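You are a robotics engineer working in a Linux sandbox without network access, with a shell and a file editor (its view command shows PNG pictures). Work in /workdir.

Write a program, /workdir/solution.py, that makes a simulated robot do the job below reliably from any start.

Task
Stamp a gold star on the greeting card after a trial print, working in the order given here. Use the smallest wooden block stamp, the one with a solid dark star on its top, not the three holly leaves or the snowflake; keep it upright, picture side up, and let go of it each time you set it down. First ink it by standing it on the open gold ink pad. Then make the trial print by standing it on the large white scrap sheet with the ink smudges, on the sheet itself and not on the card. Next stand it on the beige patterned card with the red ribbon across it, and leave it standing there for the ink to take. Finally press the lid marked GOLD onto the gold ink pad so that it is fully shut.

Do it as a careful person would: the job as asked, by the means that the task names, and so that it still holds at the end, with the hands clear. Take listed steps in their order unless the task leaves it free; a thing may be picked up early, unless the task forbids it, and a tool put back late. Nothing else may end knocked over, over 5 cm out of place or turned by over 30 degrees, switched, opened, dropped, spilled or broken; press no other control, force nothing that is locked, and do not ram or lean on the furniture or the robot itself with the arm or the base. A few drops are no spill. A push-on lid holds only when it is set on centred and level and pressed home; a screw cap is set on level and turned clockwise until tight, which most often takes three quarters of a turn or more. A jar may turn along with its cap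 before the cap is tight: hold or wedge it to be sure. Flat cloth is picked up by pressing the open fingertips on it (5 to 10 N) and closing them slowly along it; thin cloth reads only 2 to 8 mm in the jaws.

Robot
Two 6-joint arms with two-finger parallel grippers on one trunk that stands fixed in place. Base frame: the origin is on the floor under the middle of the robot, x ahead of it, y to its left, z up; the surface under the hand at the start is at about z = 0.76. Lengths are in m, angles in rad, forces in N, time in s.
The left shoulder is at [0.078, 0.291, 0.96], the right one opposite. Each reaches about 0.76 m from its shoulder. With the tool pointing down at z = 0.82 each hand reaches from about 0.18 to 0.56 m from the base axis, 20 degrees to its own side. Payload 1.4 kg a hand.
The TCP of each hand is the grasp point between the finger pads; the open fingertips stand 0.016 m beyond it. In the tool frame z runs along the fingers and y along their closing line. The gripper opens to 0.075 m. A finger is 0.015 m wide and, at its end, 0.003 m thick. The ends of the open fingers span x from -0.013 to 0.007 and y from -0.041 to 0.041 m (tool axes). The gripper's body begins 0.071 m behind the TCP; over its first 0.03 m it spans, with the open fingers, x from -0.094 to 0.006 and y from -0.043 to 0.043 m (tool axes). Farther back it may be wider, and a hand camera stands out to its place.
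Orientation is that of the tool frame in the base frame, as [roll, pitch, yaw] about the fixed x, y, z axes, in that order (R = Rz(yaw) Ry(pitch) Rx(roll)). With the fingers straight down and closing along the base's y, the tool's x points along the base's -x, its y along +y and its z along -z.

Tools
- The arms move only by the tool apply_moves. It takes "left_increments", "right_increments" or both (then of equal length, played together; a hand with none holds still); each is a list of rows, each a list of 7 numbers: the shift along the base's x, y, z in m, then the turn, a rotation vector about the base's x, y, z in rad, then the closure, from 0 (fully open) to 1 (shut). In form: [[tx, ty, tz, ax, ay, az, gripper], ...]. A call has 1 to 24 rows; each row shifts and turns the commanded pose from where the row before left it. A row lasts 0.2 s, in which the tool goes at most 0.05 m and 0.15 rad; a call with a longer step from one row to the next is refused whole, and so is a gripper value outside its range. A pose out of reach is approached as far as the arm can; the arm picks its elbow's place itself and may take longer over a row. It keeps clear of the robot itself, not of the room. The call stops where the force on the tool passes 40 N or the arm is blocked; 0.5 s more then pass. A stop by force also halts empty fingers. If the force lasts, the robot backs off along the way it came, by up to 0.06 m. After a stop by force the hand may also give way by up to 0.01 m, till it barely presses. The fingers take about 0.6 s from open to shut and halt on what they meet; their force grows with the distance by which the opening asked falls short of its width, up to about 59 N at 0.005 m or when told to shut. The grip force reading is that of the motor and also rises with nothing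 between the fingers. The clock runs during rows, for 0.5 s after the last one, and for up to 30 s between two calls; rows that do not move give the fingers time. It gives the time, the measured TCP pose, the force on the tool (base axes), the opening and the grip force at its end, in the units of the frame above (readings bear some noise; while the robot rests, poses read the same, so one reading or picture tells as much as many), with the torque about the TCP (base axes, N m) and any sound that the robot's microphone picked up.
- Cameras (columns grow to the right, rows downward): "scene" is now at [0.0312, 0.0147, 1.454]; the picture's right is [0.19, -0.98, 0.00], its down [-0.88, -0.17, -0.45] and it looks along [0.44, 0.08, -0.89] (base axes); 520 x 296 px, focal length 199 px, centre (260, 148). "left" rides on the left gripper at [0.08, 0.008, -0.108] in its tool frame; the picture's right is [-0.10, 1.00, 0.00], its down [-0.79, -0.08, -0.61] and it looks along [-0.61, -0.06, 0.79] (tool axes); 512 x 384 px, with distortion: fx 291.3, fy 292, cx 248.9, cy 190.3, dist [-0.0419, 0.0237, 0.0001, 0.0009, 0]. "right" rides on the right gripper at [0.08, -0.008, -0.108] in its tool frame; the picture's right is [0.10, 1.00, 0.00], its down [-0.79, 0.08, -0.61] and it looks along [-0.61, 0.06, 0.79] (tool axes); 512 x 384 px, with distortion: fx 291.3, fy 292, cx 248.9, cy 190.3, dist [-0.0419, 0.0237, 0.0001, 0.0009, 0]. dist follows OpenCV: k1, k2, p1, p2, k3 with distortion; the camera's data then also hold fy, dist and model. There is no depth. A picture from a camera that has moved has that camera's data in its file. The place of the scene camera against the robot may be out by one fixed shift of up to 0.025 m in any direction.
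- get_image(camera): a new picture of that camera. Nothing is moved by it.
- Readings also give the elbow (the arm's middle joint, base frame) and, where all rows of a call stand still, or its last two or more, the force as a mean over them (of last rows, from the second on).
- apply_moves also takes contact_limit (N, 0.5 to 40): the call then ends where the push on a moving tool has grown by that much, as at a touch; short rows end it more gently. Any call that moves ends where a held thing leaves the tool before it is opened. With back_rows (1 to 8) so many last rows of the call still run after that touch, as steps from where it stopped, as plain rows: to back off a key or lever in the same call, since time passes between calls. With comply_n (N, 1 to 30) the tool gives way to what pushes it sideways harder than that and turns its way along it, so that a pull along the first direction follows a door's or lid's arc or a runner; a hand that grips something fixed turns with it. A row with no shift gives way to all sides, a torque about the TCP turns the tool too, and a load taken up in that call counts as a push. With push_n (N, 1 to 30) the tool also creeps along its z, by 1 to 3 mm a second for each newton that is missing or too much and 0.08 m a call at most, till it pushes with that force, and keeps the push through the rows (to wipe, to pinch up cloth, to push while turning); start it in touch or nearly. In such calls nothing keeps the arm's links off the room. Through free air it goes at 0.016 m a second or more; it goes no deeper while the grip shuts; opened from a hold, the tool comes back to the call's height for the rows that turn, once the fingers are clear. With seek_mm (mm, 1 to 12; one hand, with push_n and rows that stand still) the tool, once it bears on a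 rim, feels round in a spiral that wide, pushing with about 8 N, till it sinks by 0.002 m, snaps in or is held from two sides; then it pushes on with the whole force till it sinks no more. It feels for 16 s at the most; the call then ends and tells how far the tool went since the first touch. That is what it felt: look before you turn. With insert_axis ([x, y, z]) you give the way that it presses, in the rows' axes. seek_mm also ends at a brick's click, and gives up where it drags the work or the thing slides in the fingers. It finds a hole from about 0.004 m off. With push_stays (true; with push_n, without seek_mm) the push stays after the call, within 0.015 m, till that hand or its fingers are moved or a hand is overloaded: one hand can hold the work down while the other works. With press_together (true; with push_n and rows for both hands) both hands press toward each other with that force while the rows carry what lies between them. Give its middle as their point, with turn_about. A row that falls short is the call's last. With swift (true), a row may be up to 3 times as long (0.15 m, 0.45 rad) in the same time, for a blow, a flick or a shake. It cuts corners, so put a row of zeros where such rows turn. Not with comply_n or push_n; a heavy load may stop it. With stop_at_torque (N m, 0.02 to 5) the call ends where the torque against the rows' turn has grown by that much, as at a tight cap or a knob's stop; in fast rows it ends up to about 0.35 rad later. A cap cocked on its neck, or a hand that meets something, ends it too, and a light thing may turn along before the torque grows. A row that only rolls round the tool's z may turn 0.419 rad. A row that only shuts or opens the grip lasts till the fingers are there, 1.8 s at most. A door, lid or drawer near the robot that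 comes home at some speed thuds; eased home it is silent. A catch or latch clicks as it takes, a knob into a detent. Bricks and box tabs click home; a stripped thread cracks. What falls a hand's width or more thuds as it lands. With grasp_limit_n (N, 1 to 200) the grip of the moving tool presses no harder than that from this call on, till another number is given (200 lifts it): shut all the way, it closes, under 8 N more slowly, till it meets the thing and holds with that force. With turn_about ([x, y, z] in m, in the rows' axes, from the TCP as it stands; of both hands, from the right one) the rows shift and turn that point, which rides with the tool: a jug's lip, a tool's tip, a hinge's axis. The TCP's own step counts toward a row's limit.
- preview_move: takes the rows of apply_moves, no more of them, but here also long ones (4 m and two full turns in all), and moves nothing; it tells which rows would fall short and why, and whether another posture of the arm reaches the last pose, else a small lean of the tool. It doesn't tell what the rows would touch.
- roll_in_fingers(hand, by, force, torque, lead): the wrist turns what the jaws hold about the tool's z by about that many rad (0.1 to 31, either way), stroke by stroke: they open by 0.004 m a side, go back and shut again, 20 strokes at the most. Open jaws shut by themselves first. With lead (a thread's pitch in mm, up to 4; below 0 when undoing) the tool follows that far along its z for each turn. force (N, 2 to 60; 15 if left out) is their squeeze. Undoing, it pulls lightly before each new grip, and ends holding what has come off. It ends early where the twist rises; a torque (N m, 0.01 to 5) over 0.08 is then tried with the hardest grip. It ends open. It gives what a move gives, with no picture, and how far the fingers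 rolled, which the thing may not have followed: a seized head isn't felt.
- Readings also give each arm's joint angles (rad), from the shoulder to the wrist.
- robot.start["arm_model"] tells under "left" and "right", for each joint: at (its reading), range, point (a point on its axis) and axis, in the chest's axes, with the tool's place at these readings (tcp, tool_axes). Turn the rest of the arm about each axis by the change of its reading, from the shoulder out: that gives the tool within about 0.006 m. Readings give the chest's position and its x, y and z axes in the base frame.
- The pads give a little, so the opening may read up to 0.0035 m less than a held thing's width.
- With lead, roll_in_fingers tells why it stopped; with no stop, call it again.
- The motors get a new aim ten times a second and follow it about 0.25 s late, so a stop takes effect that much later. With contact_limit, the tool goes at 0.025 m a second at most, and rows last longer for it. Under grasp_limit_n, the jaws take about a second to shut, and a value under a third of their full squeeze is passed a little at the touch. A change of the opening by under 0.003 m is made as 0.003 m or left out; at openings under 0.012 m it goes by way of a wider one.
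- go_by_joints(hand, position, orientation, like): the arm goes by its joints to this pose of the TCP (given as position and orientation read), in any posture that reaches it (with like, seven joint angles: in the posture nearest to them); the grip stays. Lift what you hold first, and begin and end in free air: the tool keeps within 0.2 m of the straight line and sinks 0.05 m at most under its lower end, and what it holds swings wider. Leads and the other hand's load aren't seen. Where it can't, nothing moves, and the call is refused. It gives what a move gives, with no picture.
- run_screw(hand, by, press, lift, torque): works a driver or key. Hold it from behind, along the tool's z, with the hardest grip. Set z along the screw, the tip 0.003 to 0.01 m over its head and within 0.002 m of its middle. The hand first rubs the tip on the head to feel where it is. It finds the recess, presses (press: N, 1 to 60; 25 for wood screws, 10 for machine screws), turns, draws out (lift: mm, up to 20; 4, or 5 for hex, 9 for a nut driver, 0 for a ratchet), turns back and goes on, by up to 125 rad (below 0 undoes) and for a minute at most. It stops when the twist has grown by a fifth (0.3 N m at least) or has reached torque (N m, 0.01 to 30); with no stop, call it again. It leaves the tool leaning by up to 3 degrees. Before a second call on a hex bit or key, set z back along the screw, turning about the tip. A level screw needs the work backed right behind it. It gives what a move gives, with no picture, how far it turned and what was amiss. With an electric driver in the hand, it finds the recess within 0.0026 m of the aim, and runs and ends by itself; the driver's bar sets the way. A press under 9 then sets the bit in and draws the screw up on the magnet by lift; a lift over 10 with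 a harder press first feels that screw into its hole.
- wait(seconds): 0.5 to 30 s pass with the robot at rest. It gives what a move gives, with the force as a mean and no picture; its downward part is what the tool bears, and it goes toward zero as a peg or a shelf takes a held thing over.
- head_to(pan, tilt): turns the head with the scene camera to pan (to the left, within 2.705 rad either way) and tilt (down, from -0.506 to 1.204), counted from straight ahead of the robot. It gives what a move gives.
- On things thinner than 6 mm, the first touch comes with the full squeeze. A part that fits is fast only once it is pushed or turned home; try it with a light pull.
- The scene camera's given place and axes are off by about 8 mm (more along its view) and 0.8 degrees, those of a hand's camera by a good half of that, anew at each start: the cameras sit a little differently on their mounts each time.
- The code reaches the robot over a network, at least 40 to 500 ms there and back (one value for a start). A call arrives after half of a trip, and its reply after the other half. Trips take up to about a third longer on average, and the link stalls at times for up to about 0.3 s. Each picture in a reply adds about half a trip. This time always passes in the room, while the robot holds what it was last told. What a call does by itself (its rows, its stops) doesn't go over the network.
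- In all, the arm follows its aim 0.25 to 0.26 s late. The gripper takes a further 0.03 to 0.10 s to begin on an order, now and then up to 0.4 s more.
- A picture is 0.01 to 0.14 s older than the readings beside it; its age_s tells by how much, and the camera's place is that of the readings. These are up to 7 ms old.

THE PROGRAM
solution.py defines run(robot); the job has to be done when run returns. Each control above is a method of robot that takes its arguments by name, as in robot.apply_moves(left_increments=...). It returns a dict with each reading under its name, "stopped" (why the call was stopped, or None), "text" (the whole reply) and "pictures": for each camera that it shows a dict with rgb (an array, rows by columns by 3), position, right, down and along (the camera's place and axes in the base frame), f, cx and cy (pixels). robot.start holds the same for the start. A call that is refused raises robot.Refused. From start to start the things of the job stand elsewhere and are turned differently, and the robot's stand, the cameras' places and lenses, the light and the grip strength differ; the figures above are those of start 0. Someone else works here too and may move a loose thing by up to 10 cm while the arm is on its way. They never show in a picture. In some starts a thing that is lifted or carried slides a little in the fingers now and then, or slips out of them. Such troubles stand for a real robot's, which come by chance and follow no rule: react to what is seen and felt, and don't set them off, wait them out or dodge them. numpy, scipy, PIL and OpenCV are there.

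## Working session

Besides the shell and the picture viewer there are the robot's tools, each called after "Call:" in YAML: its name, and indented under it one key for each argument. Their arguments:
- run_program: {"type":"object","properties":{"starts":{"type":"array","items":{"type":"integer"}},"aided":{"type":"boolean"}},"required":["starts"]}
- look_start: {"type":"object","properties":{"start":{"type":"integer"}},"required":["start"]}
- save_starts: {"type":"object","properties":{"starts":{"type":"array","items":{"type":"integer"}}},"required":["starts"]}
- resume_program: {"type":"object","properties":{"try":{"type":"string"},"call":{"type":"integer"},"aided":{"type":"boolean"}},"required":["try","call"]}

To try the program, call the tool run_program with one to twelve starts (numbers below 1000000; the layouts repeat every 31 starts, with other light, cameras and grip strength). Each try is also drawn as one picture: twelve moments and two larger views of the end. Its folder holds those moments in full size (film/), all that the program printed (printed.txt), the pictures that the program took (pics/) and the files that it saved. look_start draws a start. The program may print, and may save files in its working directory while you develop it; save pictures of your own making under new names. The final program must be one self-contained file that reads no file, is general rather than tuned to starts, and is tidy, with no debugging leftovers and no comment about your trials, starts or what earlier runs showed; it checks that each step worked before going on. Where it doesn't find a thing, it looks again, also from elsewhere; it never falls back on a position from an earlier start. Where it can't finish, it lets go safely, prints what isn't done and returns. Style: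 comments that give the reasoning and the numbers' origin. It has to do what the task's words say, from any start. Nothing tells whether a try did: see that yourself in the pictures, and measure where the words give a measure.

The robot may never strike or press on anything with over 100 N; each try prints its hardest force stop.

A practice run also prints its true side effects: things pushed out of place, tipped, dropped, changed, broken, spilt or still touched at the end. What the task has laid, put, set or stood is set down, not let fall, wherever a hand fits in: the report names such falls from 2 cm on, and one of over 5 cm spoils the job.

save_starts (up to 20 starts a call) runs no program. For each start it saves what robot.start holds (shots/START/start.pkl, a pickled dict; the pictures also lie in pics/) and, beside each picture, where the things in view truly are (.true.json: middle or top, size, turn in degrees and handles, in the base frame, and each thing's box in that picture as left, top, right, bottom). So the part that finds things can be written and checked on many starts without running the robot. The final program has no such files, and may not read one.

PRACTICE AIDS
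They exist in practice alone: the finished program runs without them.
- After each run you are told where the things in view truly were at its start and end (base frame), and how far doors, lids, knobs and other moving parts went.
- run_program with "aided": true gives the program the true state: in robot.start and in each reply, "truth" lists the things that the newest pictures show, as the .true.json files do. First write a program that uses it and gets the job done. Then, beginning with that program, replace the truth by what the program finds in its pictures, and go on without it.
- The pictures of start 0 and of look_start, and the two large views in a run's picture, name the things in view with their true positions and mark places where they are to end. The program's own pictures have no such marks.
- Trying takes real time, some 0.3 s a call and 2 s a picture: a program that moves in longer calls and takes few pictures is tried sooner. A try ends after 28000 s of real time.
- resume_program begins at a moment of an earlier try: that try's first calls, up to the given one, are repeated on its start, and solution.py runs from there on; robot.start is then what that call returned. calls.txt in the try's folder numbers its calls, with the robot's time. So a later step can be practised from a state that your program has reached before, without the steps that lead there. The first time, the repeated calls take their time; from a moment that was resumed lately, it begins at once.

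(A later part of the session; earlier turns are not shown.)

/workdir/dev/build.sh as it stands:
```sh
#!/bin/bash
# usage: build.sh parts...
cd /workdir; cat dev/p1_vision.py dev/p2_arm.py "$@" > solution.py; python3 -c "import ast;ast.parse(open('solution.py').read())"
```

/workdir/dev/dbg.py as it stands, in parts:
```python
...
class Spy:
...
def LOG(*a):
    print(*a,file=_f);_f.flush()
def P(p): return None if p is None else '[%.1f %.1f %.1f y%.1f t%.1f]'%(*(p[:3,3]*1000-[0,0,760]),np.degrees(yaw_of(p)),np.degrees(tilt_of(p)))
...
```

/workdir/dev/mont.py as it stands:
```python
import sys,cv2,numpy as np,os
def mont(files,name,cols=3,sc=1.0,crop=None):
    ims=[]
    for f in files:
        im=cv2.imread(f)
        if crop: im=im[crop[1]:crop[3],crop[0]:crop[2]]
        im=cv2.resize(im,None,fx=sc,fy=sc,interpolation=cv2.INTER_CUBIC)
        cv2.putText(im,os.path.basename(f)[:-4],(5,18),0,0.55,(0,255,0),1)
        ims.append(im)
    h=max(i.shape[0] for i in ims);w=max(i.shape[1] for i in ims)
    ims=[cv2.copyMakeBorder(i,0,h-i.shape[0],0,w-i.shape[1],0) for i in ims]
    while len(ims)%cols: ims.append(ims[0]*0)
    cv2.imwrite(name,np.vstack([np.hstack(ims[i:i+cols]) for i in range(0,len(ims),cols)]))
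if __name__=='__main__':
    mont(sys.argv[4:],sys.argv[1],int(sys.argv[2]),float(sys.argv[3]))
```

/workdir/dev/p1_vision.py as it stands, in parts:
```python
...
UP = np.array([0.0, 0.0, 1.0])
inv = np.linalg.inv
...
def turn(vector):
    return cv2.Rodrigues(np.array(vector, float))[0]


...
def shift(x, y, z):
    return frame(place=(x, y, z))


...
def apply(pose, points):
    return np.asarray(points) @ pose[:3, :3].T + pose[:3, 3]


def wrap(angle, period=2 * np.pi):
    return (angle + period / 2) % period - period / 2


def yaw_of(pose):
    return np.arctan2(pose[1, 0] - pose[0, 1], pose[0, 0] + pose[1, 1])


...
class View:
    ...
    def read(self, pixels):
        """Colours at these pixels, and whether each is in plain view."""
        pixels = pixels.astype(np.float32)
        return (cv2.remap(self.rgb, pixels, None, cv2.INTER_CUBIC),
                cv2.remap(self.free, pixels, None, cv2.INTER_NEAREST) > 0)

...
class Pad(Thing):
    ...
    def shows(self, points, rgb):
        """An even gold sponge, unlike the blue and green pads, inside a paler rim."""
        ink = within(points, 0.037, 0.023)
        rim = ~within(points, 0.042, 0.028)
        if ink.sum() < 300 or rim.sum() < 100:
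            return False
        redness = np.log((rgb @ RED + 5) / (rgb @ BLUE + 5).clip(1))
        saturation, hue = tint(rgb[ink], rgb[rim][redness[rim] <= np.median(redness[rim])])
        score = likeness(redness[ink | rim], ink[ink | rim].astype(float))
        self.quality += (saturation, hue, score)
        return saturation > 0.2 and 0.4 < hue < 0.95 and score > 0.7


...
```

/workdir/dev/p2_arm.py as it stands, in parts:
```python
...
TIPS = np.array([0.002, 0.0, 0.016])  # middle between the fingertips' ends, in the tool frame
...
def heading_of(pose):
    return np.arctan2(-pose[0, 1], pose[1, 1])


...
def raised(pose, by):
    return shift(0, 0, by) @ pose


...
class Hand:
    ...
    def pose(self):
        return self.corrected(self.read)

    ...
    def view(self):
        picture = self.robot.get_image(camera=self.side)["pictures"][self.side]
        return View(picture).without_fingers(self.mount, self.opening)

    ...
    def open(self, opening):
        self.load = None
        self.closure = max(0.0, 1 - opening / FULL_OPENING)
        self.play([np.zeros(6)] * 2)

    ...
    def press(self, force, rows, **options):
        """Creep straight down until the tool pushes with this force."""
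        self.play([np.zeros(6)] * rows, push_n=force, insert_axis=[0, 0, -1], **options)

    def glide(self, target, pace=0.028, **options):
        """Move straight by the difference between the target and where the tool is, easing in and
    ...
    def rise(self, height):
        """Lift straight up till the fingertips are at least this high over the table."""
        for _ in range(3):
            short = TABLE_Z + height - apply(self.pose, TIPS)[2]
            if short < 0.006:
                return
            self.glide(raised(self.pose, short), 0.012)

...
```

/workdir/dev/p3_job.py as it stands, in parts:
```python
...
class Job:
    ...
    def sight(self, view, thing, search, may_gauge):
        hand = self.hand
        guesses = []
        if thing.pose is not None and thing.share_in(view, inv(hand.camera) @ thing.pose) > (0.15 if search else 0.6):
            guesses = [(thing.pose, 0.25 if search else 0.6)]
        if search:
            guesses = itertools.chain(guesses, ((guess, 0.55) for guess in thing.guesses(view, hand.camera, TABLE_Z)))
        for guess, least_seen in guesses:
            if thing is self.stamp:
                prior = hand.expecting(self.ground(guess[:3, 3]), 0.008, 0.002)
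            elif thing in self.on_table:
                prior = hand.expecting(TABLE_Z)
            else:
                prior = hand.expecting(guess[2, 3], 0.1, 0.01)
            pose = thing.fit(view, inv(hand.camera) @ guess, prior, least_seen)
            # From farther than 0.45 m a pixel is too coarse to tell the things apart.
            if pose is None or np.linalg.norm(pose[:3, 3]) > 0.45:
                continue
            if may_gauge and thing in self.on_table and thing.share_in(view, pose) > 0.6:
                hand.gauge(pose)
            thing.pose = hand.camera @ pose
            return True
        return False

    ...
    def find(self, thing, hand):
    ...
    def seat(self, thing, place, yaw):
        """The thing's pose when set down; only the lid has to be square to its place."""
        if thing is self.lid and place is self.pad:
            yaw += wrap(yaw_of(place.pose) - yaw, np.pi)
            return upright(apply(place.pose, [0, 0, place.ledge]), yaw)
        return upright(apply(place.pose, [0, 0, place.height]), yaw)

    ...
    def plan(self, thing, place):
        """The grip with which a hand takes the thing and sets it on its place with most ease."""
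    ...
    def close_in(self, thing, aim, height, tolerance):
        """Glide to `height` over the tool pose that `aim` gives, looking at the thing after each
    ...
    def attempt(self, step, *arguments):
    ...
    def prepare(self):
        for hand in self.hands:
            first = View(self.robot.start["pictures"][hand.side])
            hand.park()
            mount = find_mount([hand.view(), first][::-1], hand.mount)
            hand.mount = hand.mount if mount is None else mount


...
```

Call:
run_program:
  starts: [0]
  aided: true

```text
start 0: the program ran to its end; ended at 272 s after 181 calls; force stops 0; side effects: gold pad/cap is still touched; picture: runs/010_start0/film.png
truly, at the start (base frame, m): star stamp middle [0.544, -0.174, 0.772], turned -86.0 degrees; gold ink pad middle [0.462, -0.063, 0.768], turned 97.0 degrees; scrap card sheet middle [0.404, 0.146, 0.76], turned 88.0 degrees; acetate card front middle [0.405, 0.181, 0.761], turned 43.0 degrees; brown ink pad lid middle [0.35, -0.415, 0.773], turned 178.0 degrees; brown ink pad middle [0.35, -0.415, 0.768], turned 178.0 degrees; embossing machine crank middle [0.525, -0.456, 0.906], turned to 0.0 degrees (shut 0.0, open 360.0); embossing machine roller middle [0.525, -0.595, 0.824], turned to 0.0 degrees (shut 0.0, open 360.0); embossing machine middle [0.525, -0.595, 0.849], turned 90.0 degrees; red ink pad lid middle [0.335, -0.32, 0.773], turned 92.0 degrees; red ink pad middle [0.335, -0.32, 0.768], turned 92.0 degrees; navy eraser block middle [0.357, 0.37, 0.77], turned 76.0 degrees; white foam tape roll middle [0.386, 0.381, 0.782], turned 77.0 degrees; gold ink pad lid middle [0.37, -0.07, 0.766], turned 90.0 degrees; gold border sticker middle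 [0.547, 0.184, 0.761], turned 108.0 degrees; grey sanding block middle [0.469, 0.37, 0.78], turned 78.0 degrees
truly, at the end (base frame, m): star stamp middle [0.405, 0.181, 0.773], turned -21.0 degrees; gold ink pad middle [0.461, -0.063, 0.768], turned 97.0 degrees; scrap card sheet middle [0.404, 0.147, 0.76], turned 88.0 degrees; acetate card front middle [0.405, 0.182, 0.761], turned 43.0 degrees; gold ink pad lid middle [0.401, -0.11, 0.814], turned 97.0 degrees; square stamp block middle [0.61, -0.065, 0.766], turned 81.0 degrees; snowflake stamp middle [0.615, -0.15, 0.772], turned 102.0 degrees; red ink pad lid middle [0.335, -0.32, 0.773], turned 92.0 degrees; red ink pad middle [0.335, -0.32, 0.768], turned 92.0 degrees; holly stamp middle [0.59, 0.03, 0.772], turned 90.0 degrees; white foam tape roll middle [0.386, 0.381, 0.782], turned 77.0 degrees; stamping platform lid middle [0.57, -0.29, 0.78], turned to -0.2 degrees (shut 0.0, open 115.0); stamping platform middle [0.57, -0.29, 0.772], turned 90.0 degrees; greeting cling stamp middle [0.575, -0.29, 0.775], turned 90.0 degrees; clear plastic tray middle [0.43, 0.387, 0.775], turned 76.0 degrees; black foam stamping mat middle [0.445, 0.385, 0.77], turned 77.0 degrees
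truly, parts that move: embossing machine crank turns from 0 (shut) to 360 (open) degrees: 0 at the start, 0 to 0 on the way, 0 at the end; embossing machine roller turns from 0 (shut) to 360 (open) degrees: 0 at the start, 0 to 0 on the way, 0 at the end; stamping platform lid turns from 0 (shut) to 115 (open) degrees: -0.2 at the start, -0.2 to -0.2 on the way, -0.2 at the end; seal press lever turns from 24 (shut) to 0 (open) degrees: 24 at the start, 24 to 24 on the way, 24 at the end
the gold ink pad keeps out of sight
```

```bash
cd /workdir && cut -c1-190 $(ls -d runs/* | tail -1)/log.txt | tail -n +5 | head -120
```

```text
PLAN the star stamp -> the gold ink pad: right lean 0.30 take 4 set 31 fwd 0.000
 #15 r tips [ 548.1 -167.9   61.7] h4 sag [-0.6  2.4] d-2.5 OK Stamp [548.2 -171.5 1.9 y-86.4 t0.0] q[0.97, 0.58] 
  closed in 0.050 off [ 0.1 -3.6 -0.8]
 #17 r tips [ 546.7 -173.    32.8] h3 sag [-0.6  2.4] d-2.5 OK Stamp [547.4 -170.8 2.9 y-86.4 t0.0] q[0.97, 0.52] 
 #19 r tips [ 546.  -172.3   30.1] h3 sag [-0.6  2.4] d-2.5 OK Stamp [547.7 -170.0 2.2 y-86.4 t0.1] q[0.96, 0.52] 
 #21 r tips [ 548.6 -170.6   32.5] h3 sag [-0.6  2.4] d-2.5 OK Stamp [547.6 -169.1 2.4 y-86.2 t0.1] q[0.98, 0.51] 
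  closed in 0.022 off [-1.   1.6  0.9]
 #23 r tips [ 548.8 -170.1   15.8] h4 sag [-0.6  2.4] d-2.5 OK Stamp [546.5 -168.5 3.3 y-86.0 t0.1] q[0.98, 0.55] 
 #25 r tips [ 548.7 -168.9   14. ] h4 sag [-0.6  2.4] d-2.5 OK Stamp [547.0 -167.2 4.5 y-85.9 t0.1] q[0.98, 0.56] 
  closed in 0.000 off [-1.7  1.7 -0.5]
   #26 t=45.5 {'grasp_limit_n': 25} [ 543.7 -169.5  783.8] [-3.8, -1.2, 1.3] 0.0315 []
 #27 r tips [ 546.5 -169.3   10.4] h4 sag [-0.6  2.4] d-2.5 OK  load [544.1 -169.4 5.4 y-86.7 t0.3] hold [ 5.7  0.1 20.1] q[0.95, 0.57]
 #31 r tips [466.8 -57.5  39.6] h31 sag [-0.1  2.1] d3.9 OK Pad [460.9 -53.3 0.0 y97.3 t0.0] q[0.81, 0.82, 0.61, 0.64, 0.93] load [464.7 -58.8 41.0 y-59.9 t0.0] hold [ 5.7  0.1 20.1] q[0.76,
  closed in 0.024 off [-3.9  5.4  5.1]
 #33 r tips [462.4 -50.2  38.4] h32 sag [-0.1  1.9] d3.8 OK Pad [460.8 -53.7 0.0 y97.0 t0.0] q[0.82, 0.82, 0.61, 0.65, 0.93] load [460.3 -51.3 33.2 y-59.0 t0.5] hold [ 5.7  0.1 20.1] q[0.78,
  closed in 0.014 off [ 0.5 -2.4 -3.9]
   #35 t=57.0 {'push_n': 4, 'insert_axis': [0, 0, -1]} [464.4 -49.6 800.4] [-0.6, -0.4, 4.8] 0.0315 []
   #39 t=64.2 {'seconds': 2} [461.2 -52.  859.6] [-0.7, 0.2, -2.1] 0.0485 []
 #40 r tips [463.5 -51.   80. ] h31 sag [-0.5  1.5] d3.3 OK Stamp [466.5 -48.7 15.4 y-58.7 t0.1] q[0.98, 0.62] Pad [461.7 -54.4 0.0 y97.1 t0.0] q[0.87, 0.83, 0.57, 0.64, 0.92] 
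TRUE {'name': 'star stamp', 'centre': [0.466, -0.058, 0.788], 'size': [0.032, 0.032, 0.024], 'yaw': -59.0, 'tilt': 0, 'foot_top_z': [0.775, 0.8]}
 #42 r tips [ 344.2 -120.6  198. ] h32 sag [-0.5  1.6] d-0.3 MISS Card None q[0.22, 0.81] 
 #43 r tips [ 344.1 -120.7  198.9] h32 sag [-0.5  1.9] d-1.2 MISS Card None q[0.33, 0.74] 
 #45 r tips [ 452.8 -138.2  198.5] h23 sag [-0.6  2.5] d-2.3 MISS Card None q[0.15, 0.55] 
 #46 r tips [ 452.7 -138.3  199.2] h23 sag [-0.6  2.8] d-3.0 MISS Card None q[0.09, 0.56] 
 #48 r tips [363.9  78.6 182.4] h51 sag [-0.6  3.2] d2.8 OK Card [400.6 192.4 -0.0 y42.8 t0.0] q[0.86, 1.0, 0.84] 
 #49 r tips [363.9  78.7 182.5] h51 sag [-0.5  3.1] d2.7 OK Card [399.6 191.5 -0.0 y42.8 t0.0] q[0.94, 1.0, 0.85] 
 #51 r tips [348.3 137.5 107.9] h57 sag [-0.5  3.3] d5.6 OK Blank [437.2 86.4 0.0 y0.0 t0.0] q[] 
 #53 r tips [468.2 -47.4 113.5] h32 sag [-0.4  2.9] d1.7 OK Stamp [465.7 -51.8 15.4 y-59.0 t0.0] q[0.99, 0.64] 
PLAN the star stamp -> a free place on the scrap sheet: right lean 0.42 take 31 set 46 fwd 0.000
 #57 r tips [465.5 -50.9  74.3] h31 sag [-0.2  2.3] d4.8 OK Stamp [467.1 -50.7 15.8 y-59.3 t0.0] q[0.97, 0.6] 
  closed in 0.050 off [1.6 0.2 0.5]
 #59 r tips [471.1 -50.4  55.4] h31 sag [-0.1  1.9] d3.8 OK Stamp [465.4 -50.9 16.7 y-59.2 t0.0] q[0.96, 0.53] 
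 #61 r tips [468.2 -50.8  48.8] h31 sag [0.1 1.9] d4.2 OK Stamp [464.3 -49.3 17.0 y-59.0 t0.1] q[0.97, 0.52] 
 #63 r tips [464.8 -49.9  46.7] h31 sag [0. 2.] d4.6 OK Stamp [464.5 -48.4 16.5 y-58.9 t0.1] q[0.97, 0.5] 
  closed in 0.022 off [-0.3  1.5  0.7]
 #65 r tips [463.1 -49.3  25.9] h31 sag [-0.1  2.2] d4.6 OK Stamp [462.9 -49.7 17.3 y-59.2 t0.1] q[0.97, 0.5] 
  closed in 0.000 off [-0.2 -0.5  0.4]
   #66 t=100.9 {'grasp_limit_n': 25} [459.  -52.  804.6] [-0.6, -0.9, 2.0] 0.0315 []
 #67 r tips [462.9 -49.7  24.5] h31 sag [-0.2  2.2] d4.6 OK  load [460.8 -50.9 17.8 y-59.0 t2.2] hold [ 6.9  0.1 21.3] q[0.94, 0.51]
 #71 r tips [441.9  89.1  54.8] h45 sag [-0.4  2.9] d7.9 OK Blank [437.2 86.4 0.0 y0.0 t0.0] q[] load [440.5 87.7 51.3 y-44.7 t1.6] hold [ 7.1  0.1 21.1] q[0.93, 0.56]
 #73 r tips [440.4  88.6  48.5] h46 sag [-0.4  2.8] d7.7 OK Blank [437.2 86.4 0.0 y0.0 t0.0] q[] load [437.9 86.1 42.2 y-44.0 t0.9] hold [ 7.8  0.1 20. ] q[0.92, 0.6]
  closed in 0.038 off [-0.7  0.3 -4.4]
 #75 r tips [438.4  89.1  20. ] h46 sag [-0.3  2.8] d8.4 OK Blank [437.2 86.4 0.0 y0.0 t0.0] q[] load [434.7 84.9 15.6 y-43.7 t1.0] hold [ 9.3 -0.1 18.3] q[0.92, 0.57]
  closed in 0.014 off [ 2.5  1.4 -0.8]
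   #77 t=113.9 {'push_n': 4, 'insert_axis': [0, 0, -1]} [437.4  88.  792.6] [-2.5, -3.4, 5.6] 0.0315 []
   #81 t=121.1 {'seconds': 2} [436.6  85.8 864.3] [1.0, -0.2, -2.0] 0.0485 []
 #82 r tips [440.1  88.8  80.6] h45 sag [-0.4  2.9] d7.9 OK Stamp [444.8 93.4 -0.2 y-44.5 t0.1] q[0.99, 0.61] Blank [437.2 86.4 0.0 y0.0 t0.0] q[] 
TRUE {'name': 'star stamp', 'centre': [0.448, 0.081, 0.773], 'size': [0.032, 0.032, 0.024], 'yaw': -44.0, 'tilt': 0, 'foot_top_z': [0.76, 0.785]}
 #84 r tips [367.3 146.9 126.6] h55 sag [-0.4  3.3] d6.2 OK Card [398.8 193.7 0.0 y42.8 t0.0] q[1.0, 0.98, 0.89] 
 #86 r tips [428.9  75.7 100.4] h46 sag [-0.3  3.1] d6.8 OK Stamp [446.4 91.8 -0.4 y-44.4 t0.0] q[1.0, 0.59] 
PLAN the star stamp -> the card: left lean 0.00 take -44 set -17 fwd 0.000
 #89 l tips [394.9 193.9 114.9] h-17 sag [-1.4 -1.6] d-2.2 OK Card [406.0 180.4 0.0 y44.9 t0.0] q[0.94, 0.91, 0.87] 
 #91 l tips [449.3  90.7 107.5] h-28 sag [-1.4 -1.6] d0.3 OK Stamp [448.1 80.6 0.1 y-42.2 t0.1] q[0.99, 0.6] 
PLAN the star stamp -> the card: left lean 0.15 take -42 set -19 fwd 0.000
 #95 l tips [448.   81.   55.5] h-42 sag [-1.4 -1.4] d4.1 OK Stamp [447.0 81.8 -1.6 y-42.1 t0.0] q[0.99, 0.59] 
  closed in 0.050 off [-1.1  0.8  1.9]
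 #97 l tips [448.8  78.2  38.8] h-42 sag [-1.4 -1.4] d4.6 OK Stamp [446.9 81.8 -2.4 y-41.9 t0.2] q[0.99, 0.58] 
 #99 l tips [446.9  80.9  30.5] h-42 sag [-1.4 -1.4] d4.6 OK Stamp [446.9 83.7 -3.0 y-41.7 t0.1] q[0.98, 0.57] 
 #101 l tips [445.7  82.8  26.6] h-42 sag [-1.4 -1.4] d4.6 OK Stamp [447.8 84.6 -2.7 y-41.5 t0.1] q[0.98, 0.56] 
 #103 l tips [447.4  84.1  26.6] h-42 sag [-1.4 -1.4] d4.6 OK Stamp [448.1 84.6 -2.9 y-41.5 t0.1] q[0.98, 0.56] 
  closed in 0.022 off [0.7 0.5 1.5]
 #105 l tips [449.   84.2   9. ] h-42 sag [-1.4 -1.4] d4.6 OK Stamp [447.5 84.5 -3.1 y-41.6 t0.2] q[0.97, 0.61] 
 #107 l tips [448.5  85.3   4.7] h-41 sag [-1.4 -1.4] d4.6 OK Stamp [447.6 84.6 -3.1 y-41.6 t0.2] q[0.97, 0.61] 
  closed in 0.000 off [-0.9 -0.7  1.2]
   #108 t=158.0 {'grasp_limit_n': 25} [448.   85.8 784.9] [-1.6, 0.5, 2.3] 0.0315 []
 #109 l tips [448.3  85.6   4.2] h-41 sag [-1.4 -1.4] d4.6 OK  load [449.0 85.1 -3.6 y-41.1 t0.4] hold [ 2.4  0.1 23.8] q[0.96, 0.57]
 #113 l tips [407.2 177.4  58.3] h-20 sag [-1.2 -1. ] d-2.5 OK Card [405.5 183.0 0.0 y45.7 t0.0] q[0.92, 0.54, 0.85] load [407.9 177.5 43.9 y-19.0 t0.9] hold [ 2.7  0.4 23.3] q[0.9, 0.58]
 #115 l tips [408.  183.5  51.3] h-19 sag [-1.2 -0.7] d-3.0 OK Card [405.0 182.9 0.0 y45.6 t0.0] q[0.92, 0.54, 0.86] load [408.8 183.6 43.3 y-18.2 t1.0] hold [ 2.5  0.4 23.5] q[0.91, 0.58]
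  closed in 0.037 off [-3.6 -0.7 -5.8]
 #117 l tips [405.2 183.4  26.4] h-19 sag [-1.  -0.8] d-2.8 OK Card [405.0 182.9 0.0 y45.5 t0.0] q[0.94, 0.58, 0.75] load [405.7 183.6 19.3 y-18.5 t0.6] hold [ 2.7  0.5 23.2] q[0.91, 0.59]
  closed in 0.014 off [-0.7 -0.7 -4.1]
   #119 t=171.2 {'push_n': 4, 'insert_axis': [0, 0, -1]} [403.3 183.2 784.3] [-2.3, 0.0, 5.3] 0.0315 []
   #123 t=178.7 {'seconds': 2} [ 262.1 -298.2 1000.2] [1.1, 0.1, -0.5] 0.0485 []
 #124 l tips [397.7 183.5  79.2] h-19 sag [-1.1 -1.4] d-2.6 OK Stamp [405.1 181.5 2.3 y-18.9 t0.1] q[0.99, 0.55] Card [405.5 182.7 0.0 y45.7 t0.0] q[0.94, 0.72, 0.85] 
TRUE {'name': 'star stamp', 'centre': [0.405, 0.181, 0.773], 'size': [0.032, 0.032, 0.024], 'yaw': -21.0, 'tilt': 0, 'foot_top_z': [0.761, 0.785]}
 #126 l tips [462.3 -50.9 121.3] h-41 sag [-1.1 -1.4] d-2.6 MISS Pad [459.7 -53.2 0.0 y97.0 t0.0] q[0.24, 0.52] 
 #128 l tips [433.  -27.9 168.8] h-42 sag [-1.1 -1.4] d-2.6 MISS Pad [459.7 -53.2 0.0 y97.0 t0.0] q[0.24, 0.67] 
 #130 l tips [429.8 -27.7 158.4] h9 sag [-0.6 -0.7] d-0.5 OK Pad [465.9 -60.8 0.0 y99.3 t0.0] q[0.96, 0.88, 0.46, 0.62, 0.88] 
 #132 l tips [374.6 -70.  110.1] h-49 sag [-0.8 -1. ] d-1.0 OK Lid [370.0 -70.0 0.0 y92.2 t0.0] q[0.89, 1.0, 0.22, 0.58] 
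PLAN the GOLD lid -> the gold ink pad: right lean 0.00 take 92 set 99 fwd 0.000
 #135 r tips [460.1 -61.9 119. ] h30 sag [-0.5  2.2] d1.7 OK Pad [459.6 -55.0 0.0 y97.3 t0.0] q[0.91, 0.95, 0.58, 0.63, 0.94] 
 #137 r tips [371.7 -67.8 101.7] h37 sag [-0.5  2.3] d0.8 OK Lid [366.6 -62.8 0.0 y90.0 t0.0] q[1.0, 1.0, 0.76, 0.67] 
PLAN the GOLD lid -> the gold ink pad: right lean 0.00 take 90 set 97 fwd 0.000
 #141 r tips [367.2 -60.7  56.7] h90 sag [-0.3  2.4] d1.4 OK Lid [367.0 -60.6 0.0 y89.9 t0.0] q[1.0, 1.0, 0.78, 0.68] 
  closed in 0.050 off [-0.2  0.1 -4.7]
 #143 r tips [366.4 -60.6  27.1] h90 sag [-0.2  2.6] d1.1 OK Lid [366.4 -59.9 0.0 y90.0 t0.0] q[1.0, 1.0, 0.79, 0.68] 
  closed in 0.022 off [-0.   0.7 -3.1]
 #145 r tips [369.7 -57.2   4. ] h90 sag [-0.1  2.6] d1.3 OK Lid [366.2 -59.4 0.0 y90.0 t0.0] q[0.99, 0.92, 0.78, 0.68] 
 #147 r tips [367.8 -58.    2.1] h90 sag [-0.2  2.6] d1.2 OK Lid [365.7 -59.2 0.0 y90.0 t0.0] q[0.96, 0.93, 0.79, 0.68] 
  closed in 0.000 off [-2.2 -1.2 -0.1]
   #148 t=223.5 {'grasp_limit_n': 25} [367.2 -56.3 779.1] [2.5, 3.3, 3.1] 0.0677 []
 #149 r tips [367.3 -58.2   1.9] h90 sag [-0.2  2.6] d1.2 OK  load [367.2 -59.3 -0.1 y89.8 t0.2] hold [ 3.   0.2 17.9] q[0.94, 0.8, 0.79, 0.68]
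 #153 r tips [458.4 -45.7  51.5] h97 sag [-0.2  2.6] d1.2 MISS Pad [457.6 -52.5 -0.6 y97.6 t0.9] q[0.08, 0.64] load [458.7 -47.7 48.0 y97.1 t3.3] hold [ 4.1  0.1 19.5] q[0.85, 0.81, 0.78, 0.
 #155 r tips [458.5 -45.7  51.6] h97 sag [-0.2  2.6] d1.2 MISS Pad [457.6 -52.5 -0.6 y97.6 t0.9] q[0.08, 0.63] load [458.8 -47.7 48.1 y97.0 t3.4] hold [ 4.1  0.  19.5] q[0.85, 0.82, 0.79, 0.
 #157 r tips [ 463.4 -107.2   41.1] h97 sag [-0.2  2.6] d1.2 MISS Pad [457.6 -52.5 -0.6 y97.6 t0.9] q[0.15, 0.52] load [463.2 -109.3 37.6 y97.7 t3.8] hold [ 4.1  0.5 19.5] q[0.85, 0.82, 0.78
 #159 r tips [ 473.8 -153.9   52.7] h98 sag [-0.2  2.6] d1.2 MISS Pad [457.6 -52.5 -0.6 y97.6 t0.9] q[0.12, 0.46] load [473.6 -155.9 49.1 y98.1 t3.0] hold [ 4.   0.6 19.5] q[0.89, 0.83, 0.78
 #161 r tips [395.8 -96.6  51.6] h97 sag [-0.2  2.6] d1.2 OK Pad [458.8 -53.5 0.4 y97.4 t0.1] q[1.0, 0.47, 0.62, 0.65, 0.94] load [395.6 -98.6 47.9 y97.8 t2.6] hold [ 4.   0.6 19.6] q[0.86, 
 #163 r tips [460.  -49.8  51.5] h97 sag [-0.2  2.6] d1.2 MISS Pad [458.8 -53.5 0.4 y97.4 t0.1] q[0.1, 0.43] load [460.2 -51.7 47.9 y96.7 t2.0] hold [ 4.1  0.2 19.5] q[0.86, 0.81, 0.77, 0.67
 #165 r tips [460.3 -49.8  51.7] h97 sag [-0.2  2.6] d1.2 MISS Pad [458.8 -53.5 0.4 y97.4 t0.1] q[0.14, 0.47] load [460.6 -51.7 48.1 y96.6 t2.2] hold [ 4.1  0.1 19.4] q[0.85, 0.81, 0.77, 0.6
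 #167 r tips [ 464.8 -109.2   40. ] h97 sag [-0.2  2.6] d1.2 MISS Pad [458.8 -53.5 0.4 y97.4 t0.1] q[0.94, 0.23] load [464.6 -111.1 36.4 y97.1 t0.4] hold [ 4.1  0.5 19.5] q[0.87, 0.82, 0.78,
 #169 r tips [ 472.7 -161.2   52.8] h97 sag [-0.2  2.6] d1.2 MISS Pad [458.8 -53.5 0.4 y97.4 t0.1] q[0.45, 0.52] load [472.4 -163.0 49.1 y97.5 t1.2] hold [ 4.   0.6 19.5] q[0.88, 0.83, 0.77,
 #171 r tips [394.7 -99.   52.7] h97 sag [-0.2  2.6] d1.2 OK Pad [459.3 -54.1 0.6 y97.2 t0.1] q[1.0, 0.5, 0.61, 0.65, 0.94] load [394.4 -100.8 48.9 y97.7 t1.2] hold [ 4.   0.7 19.6] q[0.88, 
 #173 r tips [463.3 -50.4  49.2] h97 sag [-0.2  2.6] d1.2 MISS Pad [459.3 -54.1 0.6 y97.2 t0.1] q[0.08, 0.46] load [463.4 -52.2 45.6 y96.5 t2.1] hold [ 4.1  0.2 19.5] q[0.85, 0.81, 0.77, 0.6
 #175 r tips [463.4 -50.4  49. ] h97 sag [-0.2  2.6] d1.2 MISS Pad [459.3 -54.1 0.6 y97.2 t0.1] q[0.1, 0.44] load [463.6 -52.2 45.4 y96.2 t2.3] hold [ 4.1  0.1 19.4] q[0.85, 0.82, 0.77, 0.68
 #177 r tips [ 466.3 -110.1   40.3] h96 sag [-0.2  2.6] d1.2 MISS Pad [459.3 -54.1 0.6 y97.2 t0.1] q[0.76, 0.28] load [466.0 -111.9 36.6 y96.8 t0.3] hold [ 4.   0.6 19.5] q[0.88, 0.83, 0.78,
 #179 r tips [ 476.3 -160.7   48.5] h96 sag [-0.2  2.6] d1.2 MISS Pad [459.3 -54.1 0.6 y97.2 t0.1] q[0.55, 0.51] load [475.9 -162.4 44.7 y97.2 t1.3] hold [ 4.   0.7 19.6] q[0.9, 0.82, 0.78, 
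 #181 r tips [399.1 -99.9  51.4] h97 sag [-0.2  2.6] d1.2 OK Pad [459.2 -54.0 0.7 y97.3 t0.1] q[1.0, 0.45, 0.6, 0.65, 0.94] load [398.8 -101.6 47.5 y97.4 t2.1] hold [ 4.   0.6 19.7] q[0.89, 
PRINT the gold ink pad keeps out of sight
```

```bash
cd /workdir; sed -n 146,156p runs/010_start0/calls.txt | cut -c1-200; ls runs/010_start0/pics/*.png | tail -18 | head -6; python3 dev/mont.py view/a.png 3 1 $(ls runs/010_start0/pics/*.png | tail -17 | head -6)
```

```text
146 221.3 s apply_moves
147 221.5 s get_image
148 223.5 s apply_moves
149 223.7 s get_image
150 225.4 s apply_moves
151 226.5 s apply_moves
152 229.1 s apply_moves
153 229.2 s get_image
154 231.6 s apply_moves
155 231.8 s get_image
156 234.7 s apply_moves
runs/010_start0/pics/172_right.png
runs/010_start0/pics/174_right.png
runs/010_start0/pics/176_right.png
runs/010_start0/pics/181_right.png
runs/010_start0/pics/183_right.png
runs/010_start0/pics/185_right.png
```

View /workdir/view/a.png

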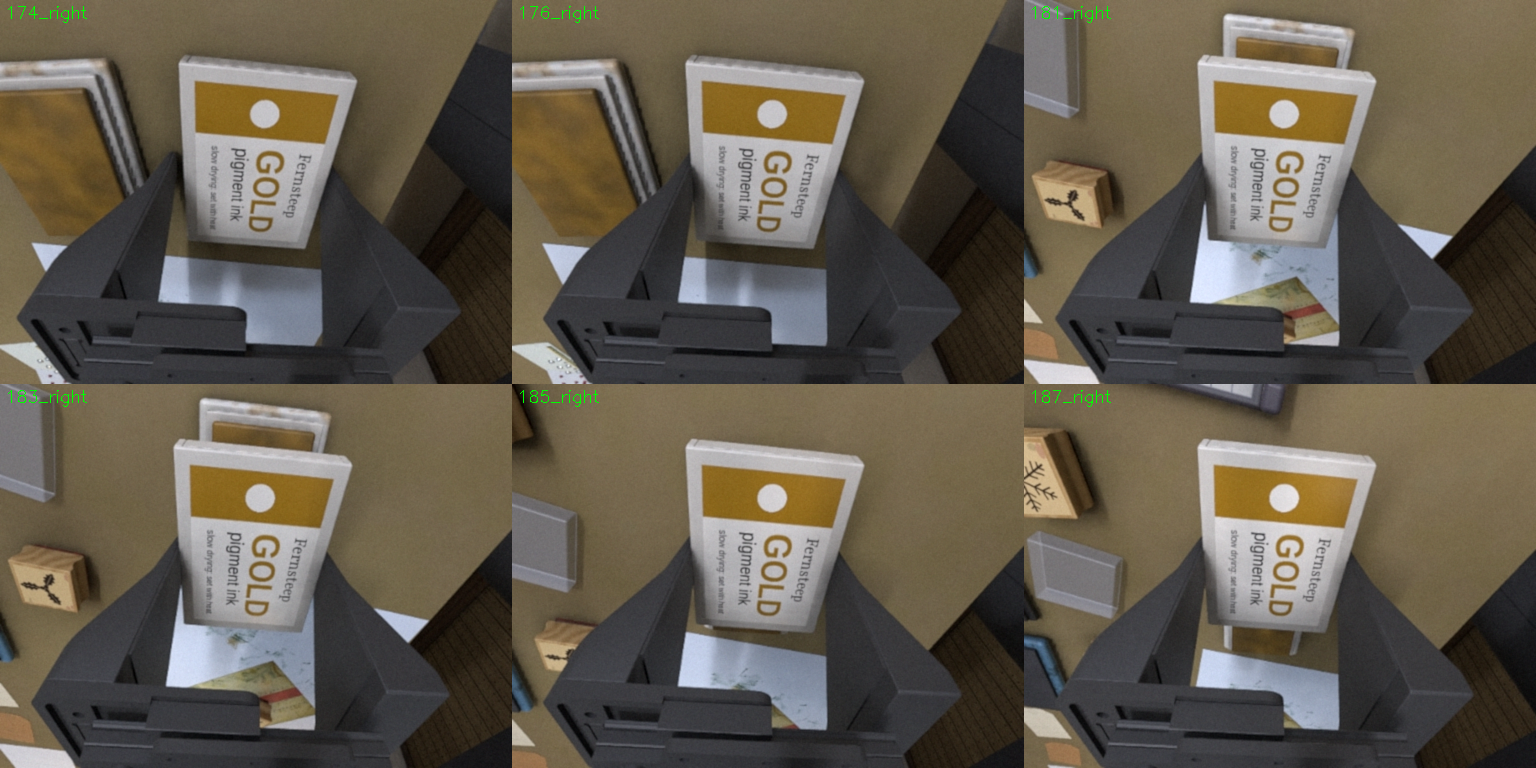

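```bash
cd /workdir && python3 - <<'E'
s=open('dev/p3_job.py').read()
s=s.replace('''(0.15 if search else 0.6):
            guesses = [(thing.pose, 0.25 if search else 0.6)]''','''(0.08 if search else 0.6):
            guesses = [(thing.pose, 0.18 if search else 0.6)]''')
open('dev/p3_job.py','w').write(s)
s=open('dev/p1_vision.py').read()
s=s.replace("ink.sum() < 300 or rim.sum() < 100","ink.sum() < 60 or rim.sum() < 100")
open('dev/p1_vision.py','w').write(s)
E
cat > dev/x1.py <<'E'
def rel(robot):
    l,p=robot.truth['gold ink pad lid'],robot.truth['gold ink pad']
    d=turn(UP*-np.radians(p['yaw']))@(np.array(l['centre'])-p['centre'])*1000
    return 'TRUE lid-pad %s dyaw %.0f tilt %s z %s pad %s %s'%(d[:2],wrap(l['yaw']-p['yaw'],180),l['tilt'],l['foot_top_z'],p['centre'],p['yaw'])
def run(robot):
    robot=Spy(robot);job=Job(robot);job.prepare();hand=job.right;lid,pad=job.lid,job.pad
    job.find(pad,hand);job.find(pad,hand);job.find(lid,hand)
    grip,heading=job.plan(lid,pad)
    job.attempt(job.take,lid,grip)
    yaw=heading+yaw_of(hand.pose@hand.hold)-heading_of(hand.pose)
    fw=turn(UP*heading)[:,0]
    def aim(o=0): return shift(*fw*o)@job.seat(lid,pad,yaw)@inv(hand.hold)
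    def believed():
        d=inv(pad.pose)@hand.pose@hand.hold;return 'BEL '+P(raised(d,0.76))
    job.close_in(pad,lambda:aim(0.04),0.031,0.008)
    for off in [(0,0),(0,2),(0,4),(2,0),(4,0),(-3,-3)]:
        job.close_in(pad,lambda:aim(0.015),0.018,0.003)
        D=shift(*pad.pose[:3,:3]@[off[0]/1000,off[1]/1000,0])
        for i in range(8):
            hand.glide(raised(D@aim(),0.011),0.006)
            if np.linalg.norm((apply(raised(D@aim(),0.011),TIPS)-apply(hand.pose,TIPS))[:2])<0.0008: break
        hand.view();LOG('OFF',off,i,believed(),rel(robot))
        hand.press(3,8);hand.view();LOG('  pressed',believed(),rel(robot))
        hand.press(6,5);hand.view();LOG('  pressed',believed(),rel(robot))
        hand.rise(0.035)
E
dev/build.sh dev/p3_job.py dev/dbg.py dev/x1.py
```

```text
(no output)
```

Call:
run_program:
  starts: [0]
  aided: true

```text
start 0: the program ran to its end; ended at 159 s after 140 calls; force stops 0; side effects: gold pad/cap is still touched; picture: runs/011_start0/film.png
truly, at the start (base frame, m): star stamp middle [0.544, -0.174, 0.772], turned -86.0 degrees; gold ink pad middle [0.462, -0.063, 0.768], turned 97.0 degrees; scrap card sheet middle [0.404, 0.146, 0.76], turned 88.0 degrees; acetate card front middle [0.405, 0.181, 0.761], turned 43.0 degrees; brown ink pad lid middle [0.35, -0.415, 0.773], turned 178.0 degrees; brown ink pad middle [0.35, -0.415, 0.768], turned 178.0 degrees; embossing machine crank middle [0.525, -0.456, 0.906], turned to 0.0 degrees (shut 0.0, open 360.0); embossing machine roller middle [0.525, -0.595, 0.824], turned to 0.0 degrees (shut 0.0, open 360.0); embossing machine middle [0.525, -0.595, 0.849], turned 90.0 degrees; red ink pad lid middle [0.335, -0.32, 0.773], turned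 92.0 degrees; red ink pad middle [0.335, -0.32, 0.768], turned 92.0 degrees; navy eraser block middle [0.357, 0.37, 0.77], turned 76.0 degrees; white foam tape roll middle [0.386, 0.381, 0.782], turned 77.0 degrees; gold ink pad lid middle [0.37, -0.07, 0.766], turned 90.0 degrees; gold border sticker middle [0.547, 0.184, 0.761], turned 108.0 degrees; grey sanding block middle [0.469, 0.37, 0.78], turned 78.0 degrees
truly, at the end (base frame, m): star stamp middle [0.544, -0.174, 0.772], turned -86.0 degrees; gold ink pad middle [0.453, -0.07, 0.768], turned 99.0 degrees; scrap card sheet middle [0.404, 0.146, 0.76], turned 88.0 degrees; acetate card front middle [0.405, 0.181, 0.761], turned 43.0 degrees; gold ink pad lid middle [0.452, -0.075, 0.799], turned 99.0 degrees; square stamp block middle [0.61, -0.065, 0.766], turned 81.0 degrees; holly stamp middle [0.59, 0.03, 0.772], turned 90.0 degrees; snowflake stamp middle [0.615, -0.15, 0.772], turned 102.0 degrees; stamping platform lid middle [0.57, -0.29, 0.78], turned to -0.2 degrees (shut 0.0, open 115.0); navy eraser block middle [0.357, 0.37, 0.77], turned 76.0 degrees; stamping platform middle [0.57, -0.29, 0.772], turned 90.0 degrees; greeting cling stamp middle [0.575, -0.29, 0.775], turned 90.0 degrees; green ink pad middle [0.695, -0.045, 0.768], turned 96.0 degrees; white foam tape roll middle [0.386, 0.381, 0.782], turned 77.0 degrees; red ink pad lid middle [0.335, -0.32, 0.773], turned 92.0 degrees; gold border sticker middle [0.547, 0.184, 0.761], turned 108.0 degrees
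truly, parts that move: embossing machine crank turns from 0 (shut) to 360 (open) degrees: 0 at the start, 0 to 0 on the way, 0 at the end; embossing machine roller turns from 0 (shut) to 360 (open) degrees: 0 at the start, 0 to 0 on the way, 0 at the end; stamping platform lid turns from 0 (shut) to 115 (open) degrees: -0.2 at the start, -0.2 to -0.2 on the way, -0.2 at the end
```

```bash
cd /workdir && cut -c1-170 $(ls -d runs/* | tail -1)/log.txt | sed -n '/grasp_limit/,$p' | head -70
```

```text
   #30 t=54.1 {'grasp_limit_n': 25} [366.  -60.7 779.9] [-2.1, -1.9, 3.2] 0.0677 []
 #31 r tips [365.9 -60.3   2. ] h90 sag [-0.   2.7] d1.7 OK  load [365.8 -60.3 -0.2 y89.0 t0.1] hold [ 2.3  0.1 18.2] q[0.97, 0.82, 0.8, 0.68]
 #35 r tips [457.3 -11.   51.8] h98 sag [-0.   2.7] d1.7 OK Pad [459.8 -53.3 0.8 y97.1 t0.2] q[1.0, 0.24, 0.63, 0.65, 0.96] load [457.7 -11.8 48.5 y96.8 t3.4] hold [ 3.4 
 #37 r tips [454.9 -12.9  41.7] h98 sag [-0.   2.7] d1.7 OK Pad [459.8 -53.2 0.3 y97.1 t0.3] q[1.0, 0.22, 0.62, 0.65, 0.95] load [455.0 -13.6 38.2 y97.4 t0.4] hold [ 3.4 
  closed in 0.031 off [-0.3  0.1  0.1]
 #39 r tips [456.5 -37.7  21.5] h98 sag [-0.   2.7] d1.7 OK Pad [461.3 -54.9 0.9 y97.0 t0.2] q[1.0, 0.28, 0.55, 0.64, 0.92] load [456.5 -38.6 18.1 y97.5 t1.3] hold [ 3.5 
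 #41 r tips [458.8 -40.8  26.8] h98 sag [-0.   2.7] d1.7 OK Pad [461.0 -55.2 0.9 y96.9 t0.2] q[1.0, 0.31, 0.59, 0.66, 0.93] load [458.9 -41.6 23.4 y97.1 t0.5] hold [ 3.4 
  closed in 0.018 off [0.2 1.3 2.5]
OFF (0, 0) 0 BEL [-0.5 0.4 19.2 y-0.2 t0.4] TRUE lid-pad [0.1 1. ] dyaw 0 tilt 3 z [0.777, 0.794] pad [0.462, -0.063, 0.768] 97.0
   #44 t=68.4 {'push_n': 3, 'insert_axis': [0, 0, -1]} [464.7 -53.7 793.9] [0.1, 0.4, 5.0] 0.0677 []
  pressed BEL [1.7 -4.1 11.8 y-0.3 t1.4] TRUE lid-pad [ 1.5 -4.2] dyaw 0 tilt 3 z [0.771, 0.789] pad [0.462, -0.063, 0.768] 97.0
   #46 t=70.4 {'push_n': 6, 'insert_axis': [0, 0, -1]} [464.9 -53.5 791.5] [-0.2, 0.9, 5.6] 0.0677 []
  pressed BEL [1.9 -4.4 9.4 y-0.3 t1.6] TRUE lid-pad [ 1.5 -4.2] dyaw 0 tilt 1 z [0.771, 0.785] pad [0.462, -0.063, 0.768] 97.0
 #52 r tips [464.5 -37.   42.8] h98 sag [-0.   2.7] d1.7 OK Pad [460.0 -56.3 0.9 y97.4 t0.1] q[0.96, 0.3, 0.62, 0.65, 0.95] load [464.8 -38.1 39.8 y96.7 t2.0] hold [ 3.8 
 #54 r tips [454.9 -38.9  29.3] h98 sag [-0.   2.7] d1.7 OK Pad [461.1 -54.8 0.9 y97.1 t0.1] q[1.0, 0.28, 0.6, 0.64, 0.94] load [455.0 -40.1 26.3 y97.2 t0.6] hold [ 3.8 -
 #56 r tips [457.1 -40.7  27.8] h98 sag [-0.   2.7] d1.7 OK Pad [459.9 -56.1 -0.7 y97.0 t0.2] q[1.0, 0.3, 0.61, 0.65, 0.95] load [457.3 -41.7 24.8 y97.1 t0.2] hold [ 3.8 
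  closed in 0.018 off [ 0.8  0.5 -0.5]
OFF (0, 2) 7 BEL [-0.3 3.6 16.6 y0.0 t0.1] TRUE lid-pad [-0.4  4.1] dyaw 0 tilt 2 z [0.774, 0.79] pad [0.462, -0.064, 0.768] 98.0
   #66 t=88.9 {'push_n': 3, 'insert_axis': [0, 0, -1]} [462.2 -53.9 793.2] [0.6, 0.4, 4.8] 0.0677 []
  pressed BEL [2.9 -2.8 13.1 y-0.0 t1.5] TRUE lid-pad [ 1.7 -2.3] dyaw 0 tilt 3 z [0.771, 0.788] pad [0.462, -0.064, 0.768] 98.0
   #68 t=90.8 {'push_n': 6, 'insert_axis': [0, 0, -1]} [462.3 -53.7 790.7] [0.5, 0.3, 5.7] 0.0677 []
  pressed BEL [3.0 -3.0 10.6 y-0.0 t1.6] TRUE lid-pad [ 1.7 -2.3] dyaw 0 tilt 1 z [0.771, 0.784] pad [0.462, -0.064, 0.768] 98.0
 #74 r tips [461.6 -40.4  41.7] h98 sag [-0.   2.7] d1.7 OK Pad [459.3 -54.5 0.3 y97.5 t0.1] q[1.0, 0.31, 0.64, 0.65, 0.96] load [461.9 -41.8 39.0 y97.0 t2.4] hold [ 4.1 
 #76 r tips [458.7 -36.2  28.7] h98 sag [-0.   2.7] d1.7 OK Pad [460.1 -55.4 0.5 y97.4 t0.2] q[1.0, 0.28, 0.6, 0.65, 0.95] load [459.0 -37.6 26.1 y97.3 t0.6] hold [ 4.1 -
  closed in 0.018 off [-0.8 -2.9 -0.5]
OFF (0, 4) 5 BEL [-0.2 3.3 18.9 y0.1 t0.1] TRUE lid-pad [ 1.  -0.1] dyaw 0 tilt 2 z [0.777, 0.793] pad [0.458, -0.066, 0.768] 98.0
   #84 t=106.6 {'push_n': 3, 'insert_axis': [0, 0, -1]} [461.9 -53.8 793.6] [1.9, 0.7, 3.7] 0.0677 []
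  pressed BEL [2.8 -2.5 12.8 y-0.0 t1.9] TRUE lid-pad [ 2.3 -5.4] dyaw 0 tilt 3 z [0.771, 0.789] pad [0.459, -0.065, 0.768] 98.0
   #86 t=108.6 {'push_n': 6, 'insert_axis': [0, 0, -1]} [462.  -53.8 792.3] [-1.7, -1.0, 6.5] 0.0677 []
  pressed BEL [2.8 -2.7 11.5 y-0.0 t2.0] TRUE lid-pad [ 2.3 -5.4] dyaw 0 tilt 2 z [0.771, 0.787] pad [0.459, -0.065, 0.768] 98.0
 #92 r tips [463.3 -36.7  44.8] h99 sag [-0.   2.7] d1.7 OK Pad [456.2 -56.3 0.7 y97.8 t0.1] q[1.0, 0.33, 0.65, 0.65, 0.96] load [463.7 -38.3 42.3 y97.5 t1.9] hold [ 4.3 
 #94 r tips [454.3 -40.   29.5] h99 sag [-0.   2.7] d1.7 OK Pad [456.4 -56.2 0.1 y97.9 t0.1] q[1.0, 0.3, 0.62, 0.66, 0.95] load [454.5 -41.5 26.9 y97.8 t0.7] hold [ 4.3 -
  closed in 0.018 off [-0.   0.2 -1.8]
OFF (2, 0) 1 BEL [2.8 -0.3 17.1 y0.1 t0.4] TRUE lid-pad [6.2 1.1] dyaw 1 tilt 2 z [0.775, 0.792] pad [0.459, -0.066, 0.768] 98.0
   #98 t=120.1 {'push_n': 3, 'insert_axis': [0, 0, -1]} [457.9 -55.7 794.6] [0.4, 1.9, 4.5] 0.0677 []
  pressed BEL [1.9 -1.5 14.3 y0.1 t0.5] TRUE lid-pad [5.1 0.3] dyaw 1 tilt 1 z [0.775, 0.788] pad [0.459, -0.066, 0.768] 98.0
   #100 t=122.1 {'push_n': 6, 'insert_axis': [0, 0, -1]} [457.7 -55.8 788.5] [-1.7, 0.7, 5.3] 0.0677 []
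  pressed BEL [1.8 -1.3 8.2 y0.1 t0.5] TRUE lid-pad [4.1 0.4] dyaw 1 tilt 1 z [0.769, 0.783] pad [0.459, -0.066, 0.768] 98.0
 #105 r tips [455.6 -39.6  36.3] h99 sag [-0.   2.7] d1.7 OK Pad [452.4 -59.2 0.8 y98.7 t0.2] q[1.0, 0.31, 0.64, 0.66, 0.96] load [456.1 -41.7 34.3 y98.0 t3.0] hold [ 4.7
 #107 r tips [449.3 -40.   23.2] h100 sag [-0.   2.7] d1.7 OK Pad [452.9 -60.5 1.2 y98.6 t0.1] q[1.0, 0.29, 0.58, 0.65, 0.93] load [449.7 -42.1 21.1 y98.6 t0.6] hold [ 4.
 #109 r tips [450.5 -45.3  23.8] h99 sag [-0.   2.7] d1.7 OK Pad [454.1 -61.1 1.3 y98.6 t0.0] q[1.0, 0.31, 0.6, 0.64, 0.91] load [450.9 -47.4 21.7 y98.3 t0.6] hold [ 4.7 
  closed in 0.018 off [1.2 1.2 4.6]
OFF (4, 0) 5 BEL [4.2 -0.5 19.6 y0.1 t0.2] TRUE lid-pad [5.1 0.2] dyaw 0 tilt 2 z [0.778, 0.794] pad [0.455, -0.069, 0.768] 99.0
   #117 t=137.3 {'push_n': 3, 'insert_axis': [0, 0, -1]} [459.7 -55.4 797.1] [0.0, -0.2, 4.6] 0.0677 []
  pressed BEL [6.8 -6.8 16.3 y0.0 t1.6] TRUE lid-pad [ 7.1 -6.2] dyaw 0 tilt 3 z [0.775, 0.793] pad [0.455, -0.069, 0.768] 99.0
   #119 t=139.3 {'push_n': 6, 'insert_axis': [0, 0, -1]} [460.  -55.1 794.3] [-2.3, -1.0, 7.8] 0.0677 []
  pressed BEL [7.1 -7.1 13.5 y-0.0 t1.6] TRUE lid-pad [ 7.1 -6.2] dyaw 0 tilt 1 z [0.775, 0.789] pad [0.455, -0.069, 0.768] 99.0
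 #125 r tips [453.3 -43.5  37.9] h100 sag [-0.   2.7] d1.7 OK Pad [452.4 -59.4 0.9 y98.7 t0.2] q[1.0, 0.34, 0.65, 0.66, 0.96] load [453.8 -45.9 36.0 y98.7 t2.2] hold [ 4.
 #127 r tips [452.8 -39.5  31.2] h100 sag [-0.   2.7] d1.7 OK Pad [454.0 -61.2 1.1 y98.5 t0.1] q[1.0, 0.31, 0.64, 0.65, 0.95] load [453.3 -41.9 29.3 y98.7 t0.8] hold [ 4.
 #129 r tips [451.3 -43.2  29.1] h100 sag [-0.   2.7] d1.7 OK Pad [453.6 -61.3 0.5 y98.5 t0.1] q[1.0, 0.32, 0.64, 0.65, 0.94] load [451.8 -45.5 27.2 y98.5 t0.2] hold [ 4.
  closed in 0.018 off [-0.1 -0.9 -1.7]
OFF (-3, -3) 2 BEL [-3.1 -3.7 17.2 y0.0 t0.1] TRUE lid-pad [-3.6 -3.5] dyaw 0 tilt 2 z [0.776, 0.792] pad [0.455, -0.069, 0.768] 99.0
   #134 t=153.2 {'push_n': 3, 'insert_axis': [0, 0, -1]} [458.6 -65.3 790.4] [-1.1, -1.0, 4.3] 0.0677 []
  pressed BEL [-2.4 -4.3 10.7 y0.1 t0.2] TRUE lid-pad [-2.6 -3.6] dyaw 0 tilt 2 z [0.77, 0.786] pad [0.455, -0.069, 0.768] 99.0
   #136 t=155.2 {'push_n': 6, 'insert_axis': [0, 0, -1]} [458.7 -65.4 789.5] [-1.5, -1.1, 6.7] 0.0677 []
  pressed BEL [-2.5 -4.4 9.8 y-0.1 t0.2] TRUE lid-pad [-2.8 -4.6] dyaw 0 tilt 2 z [0.77, 0.785] pad [0.455, -0.069, 0.768] 99.0
```

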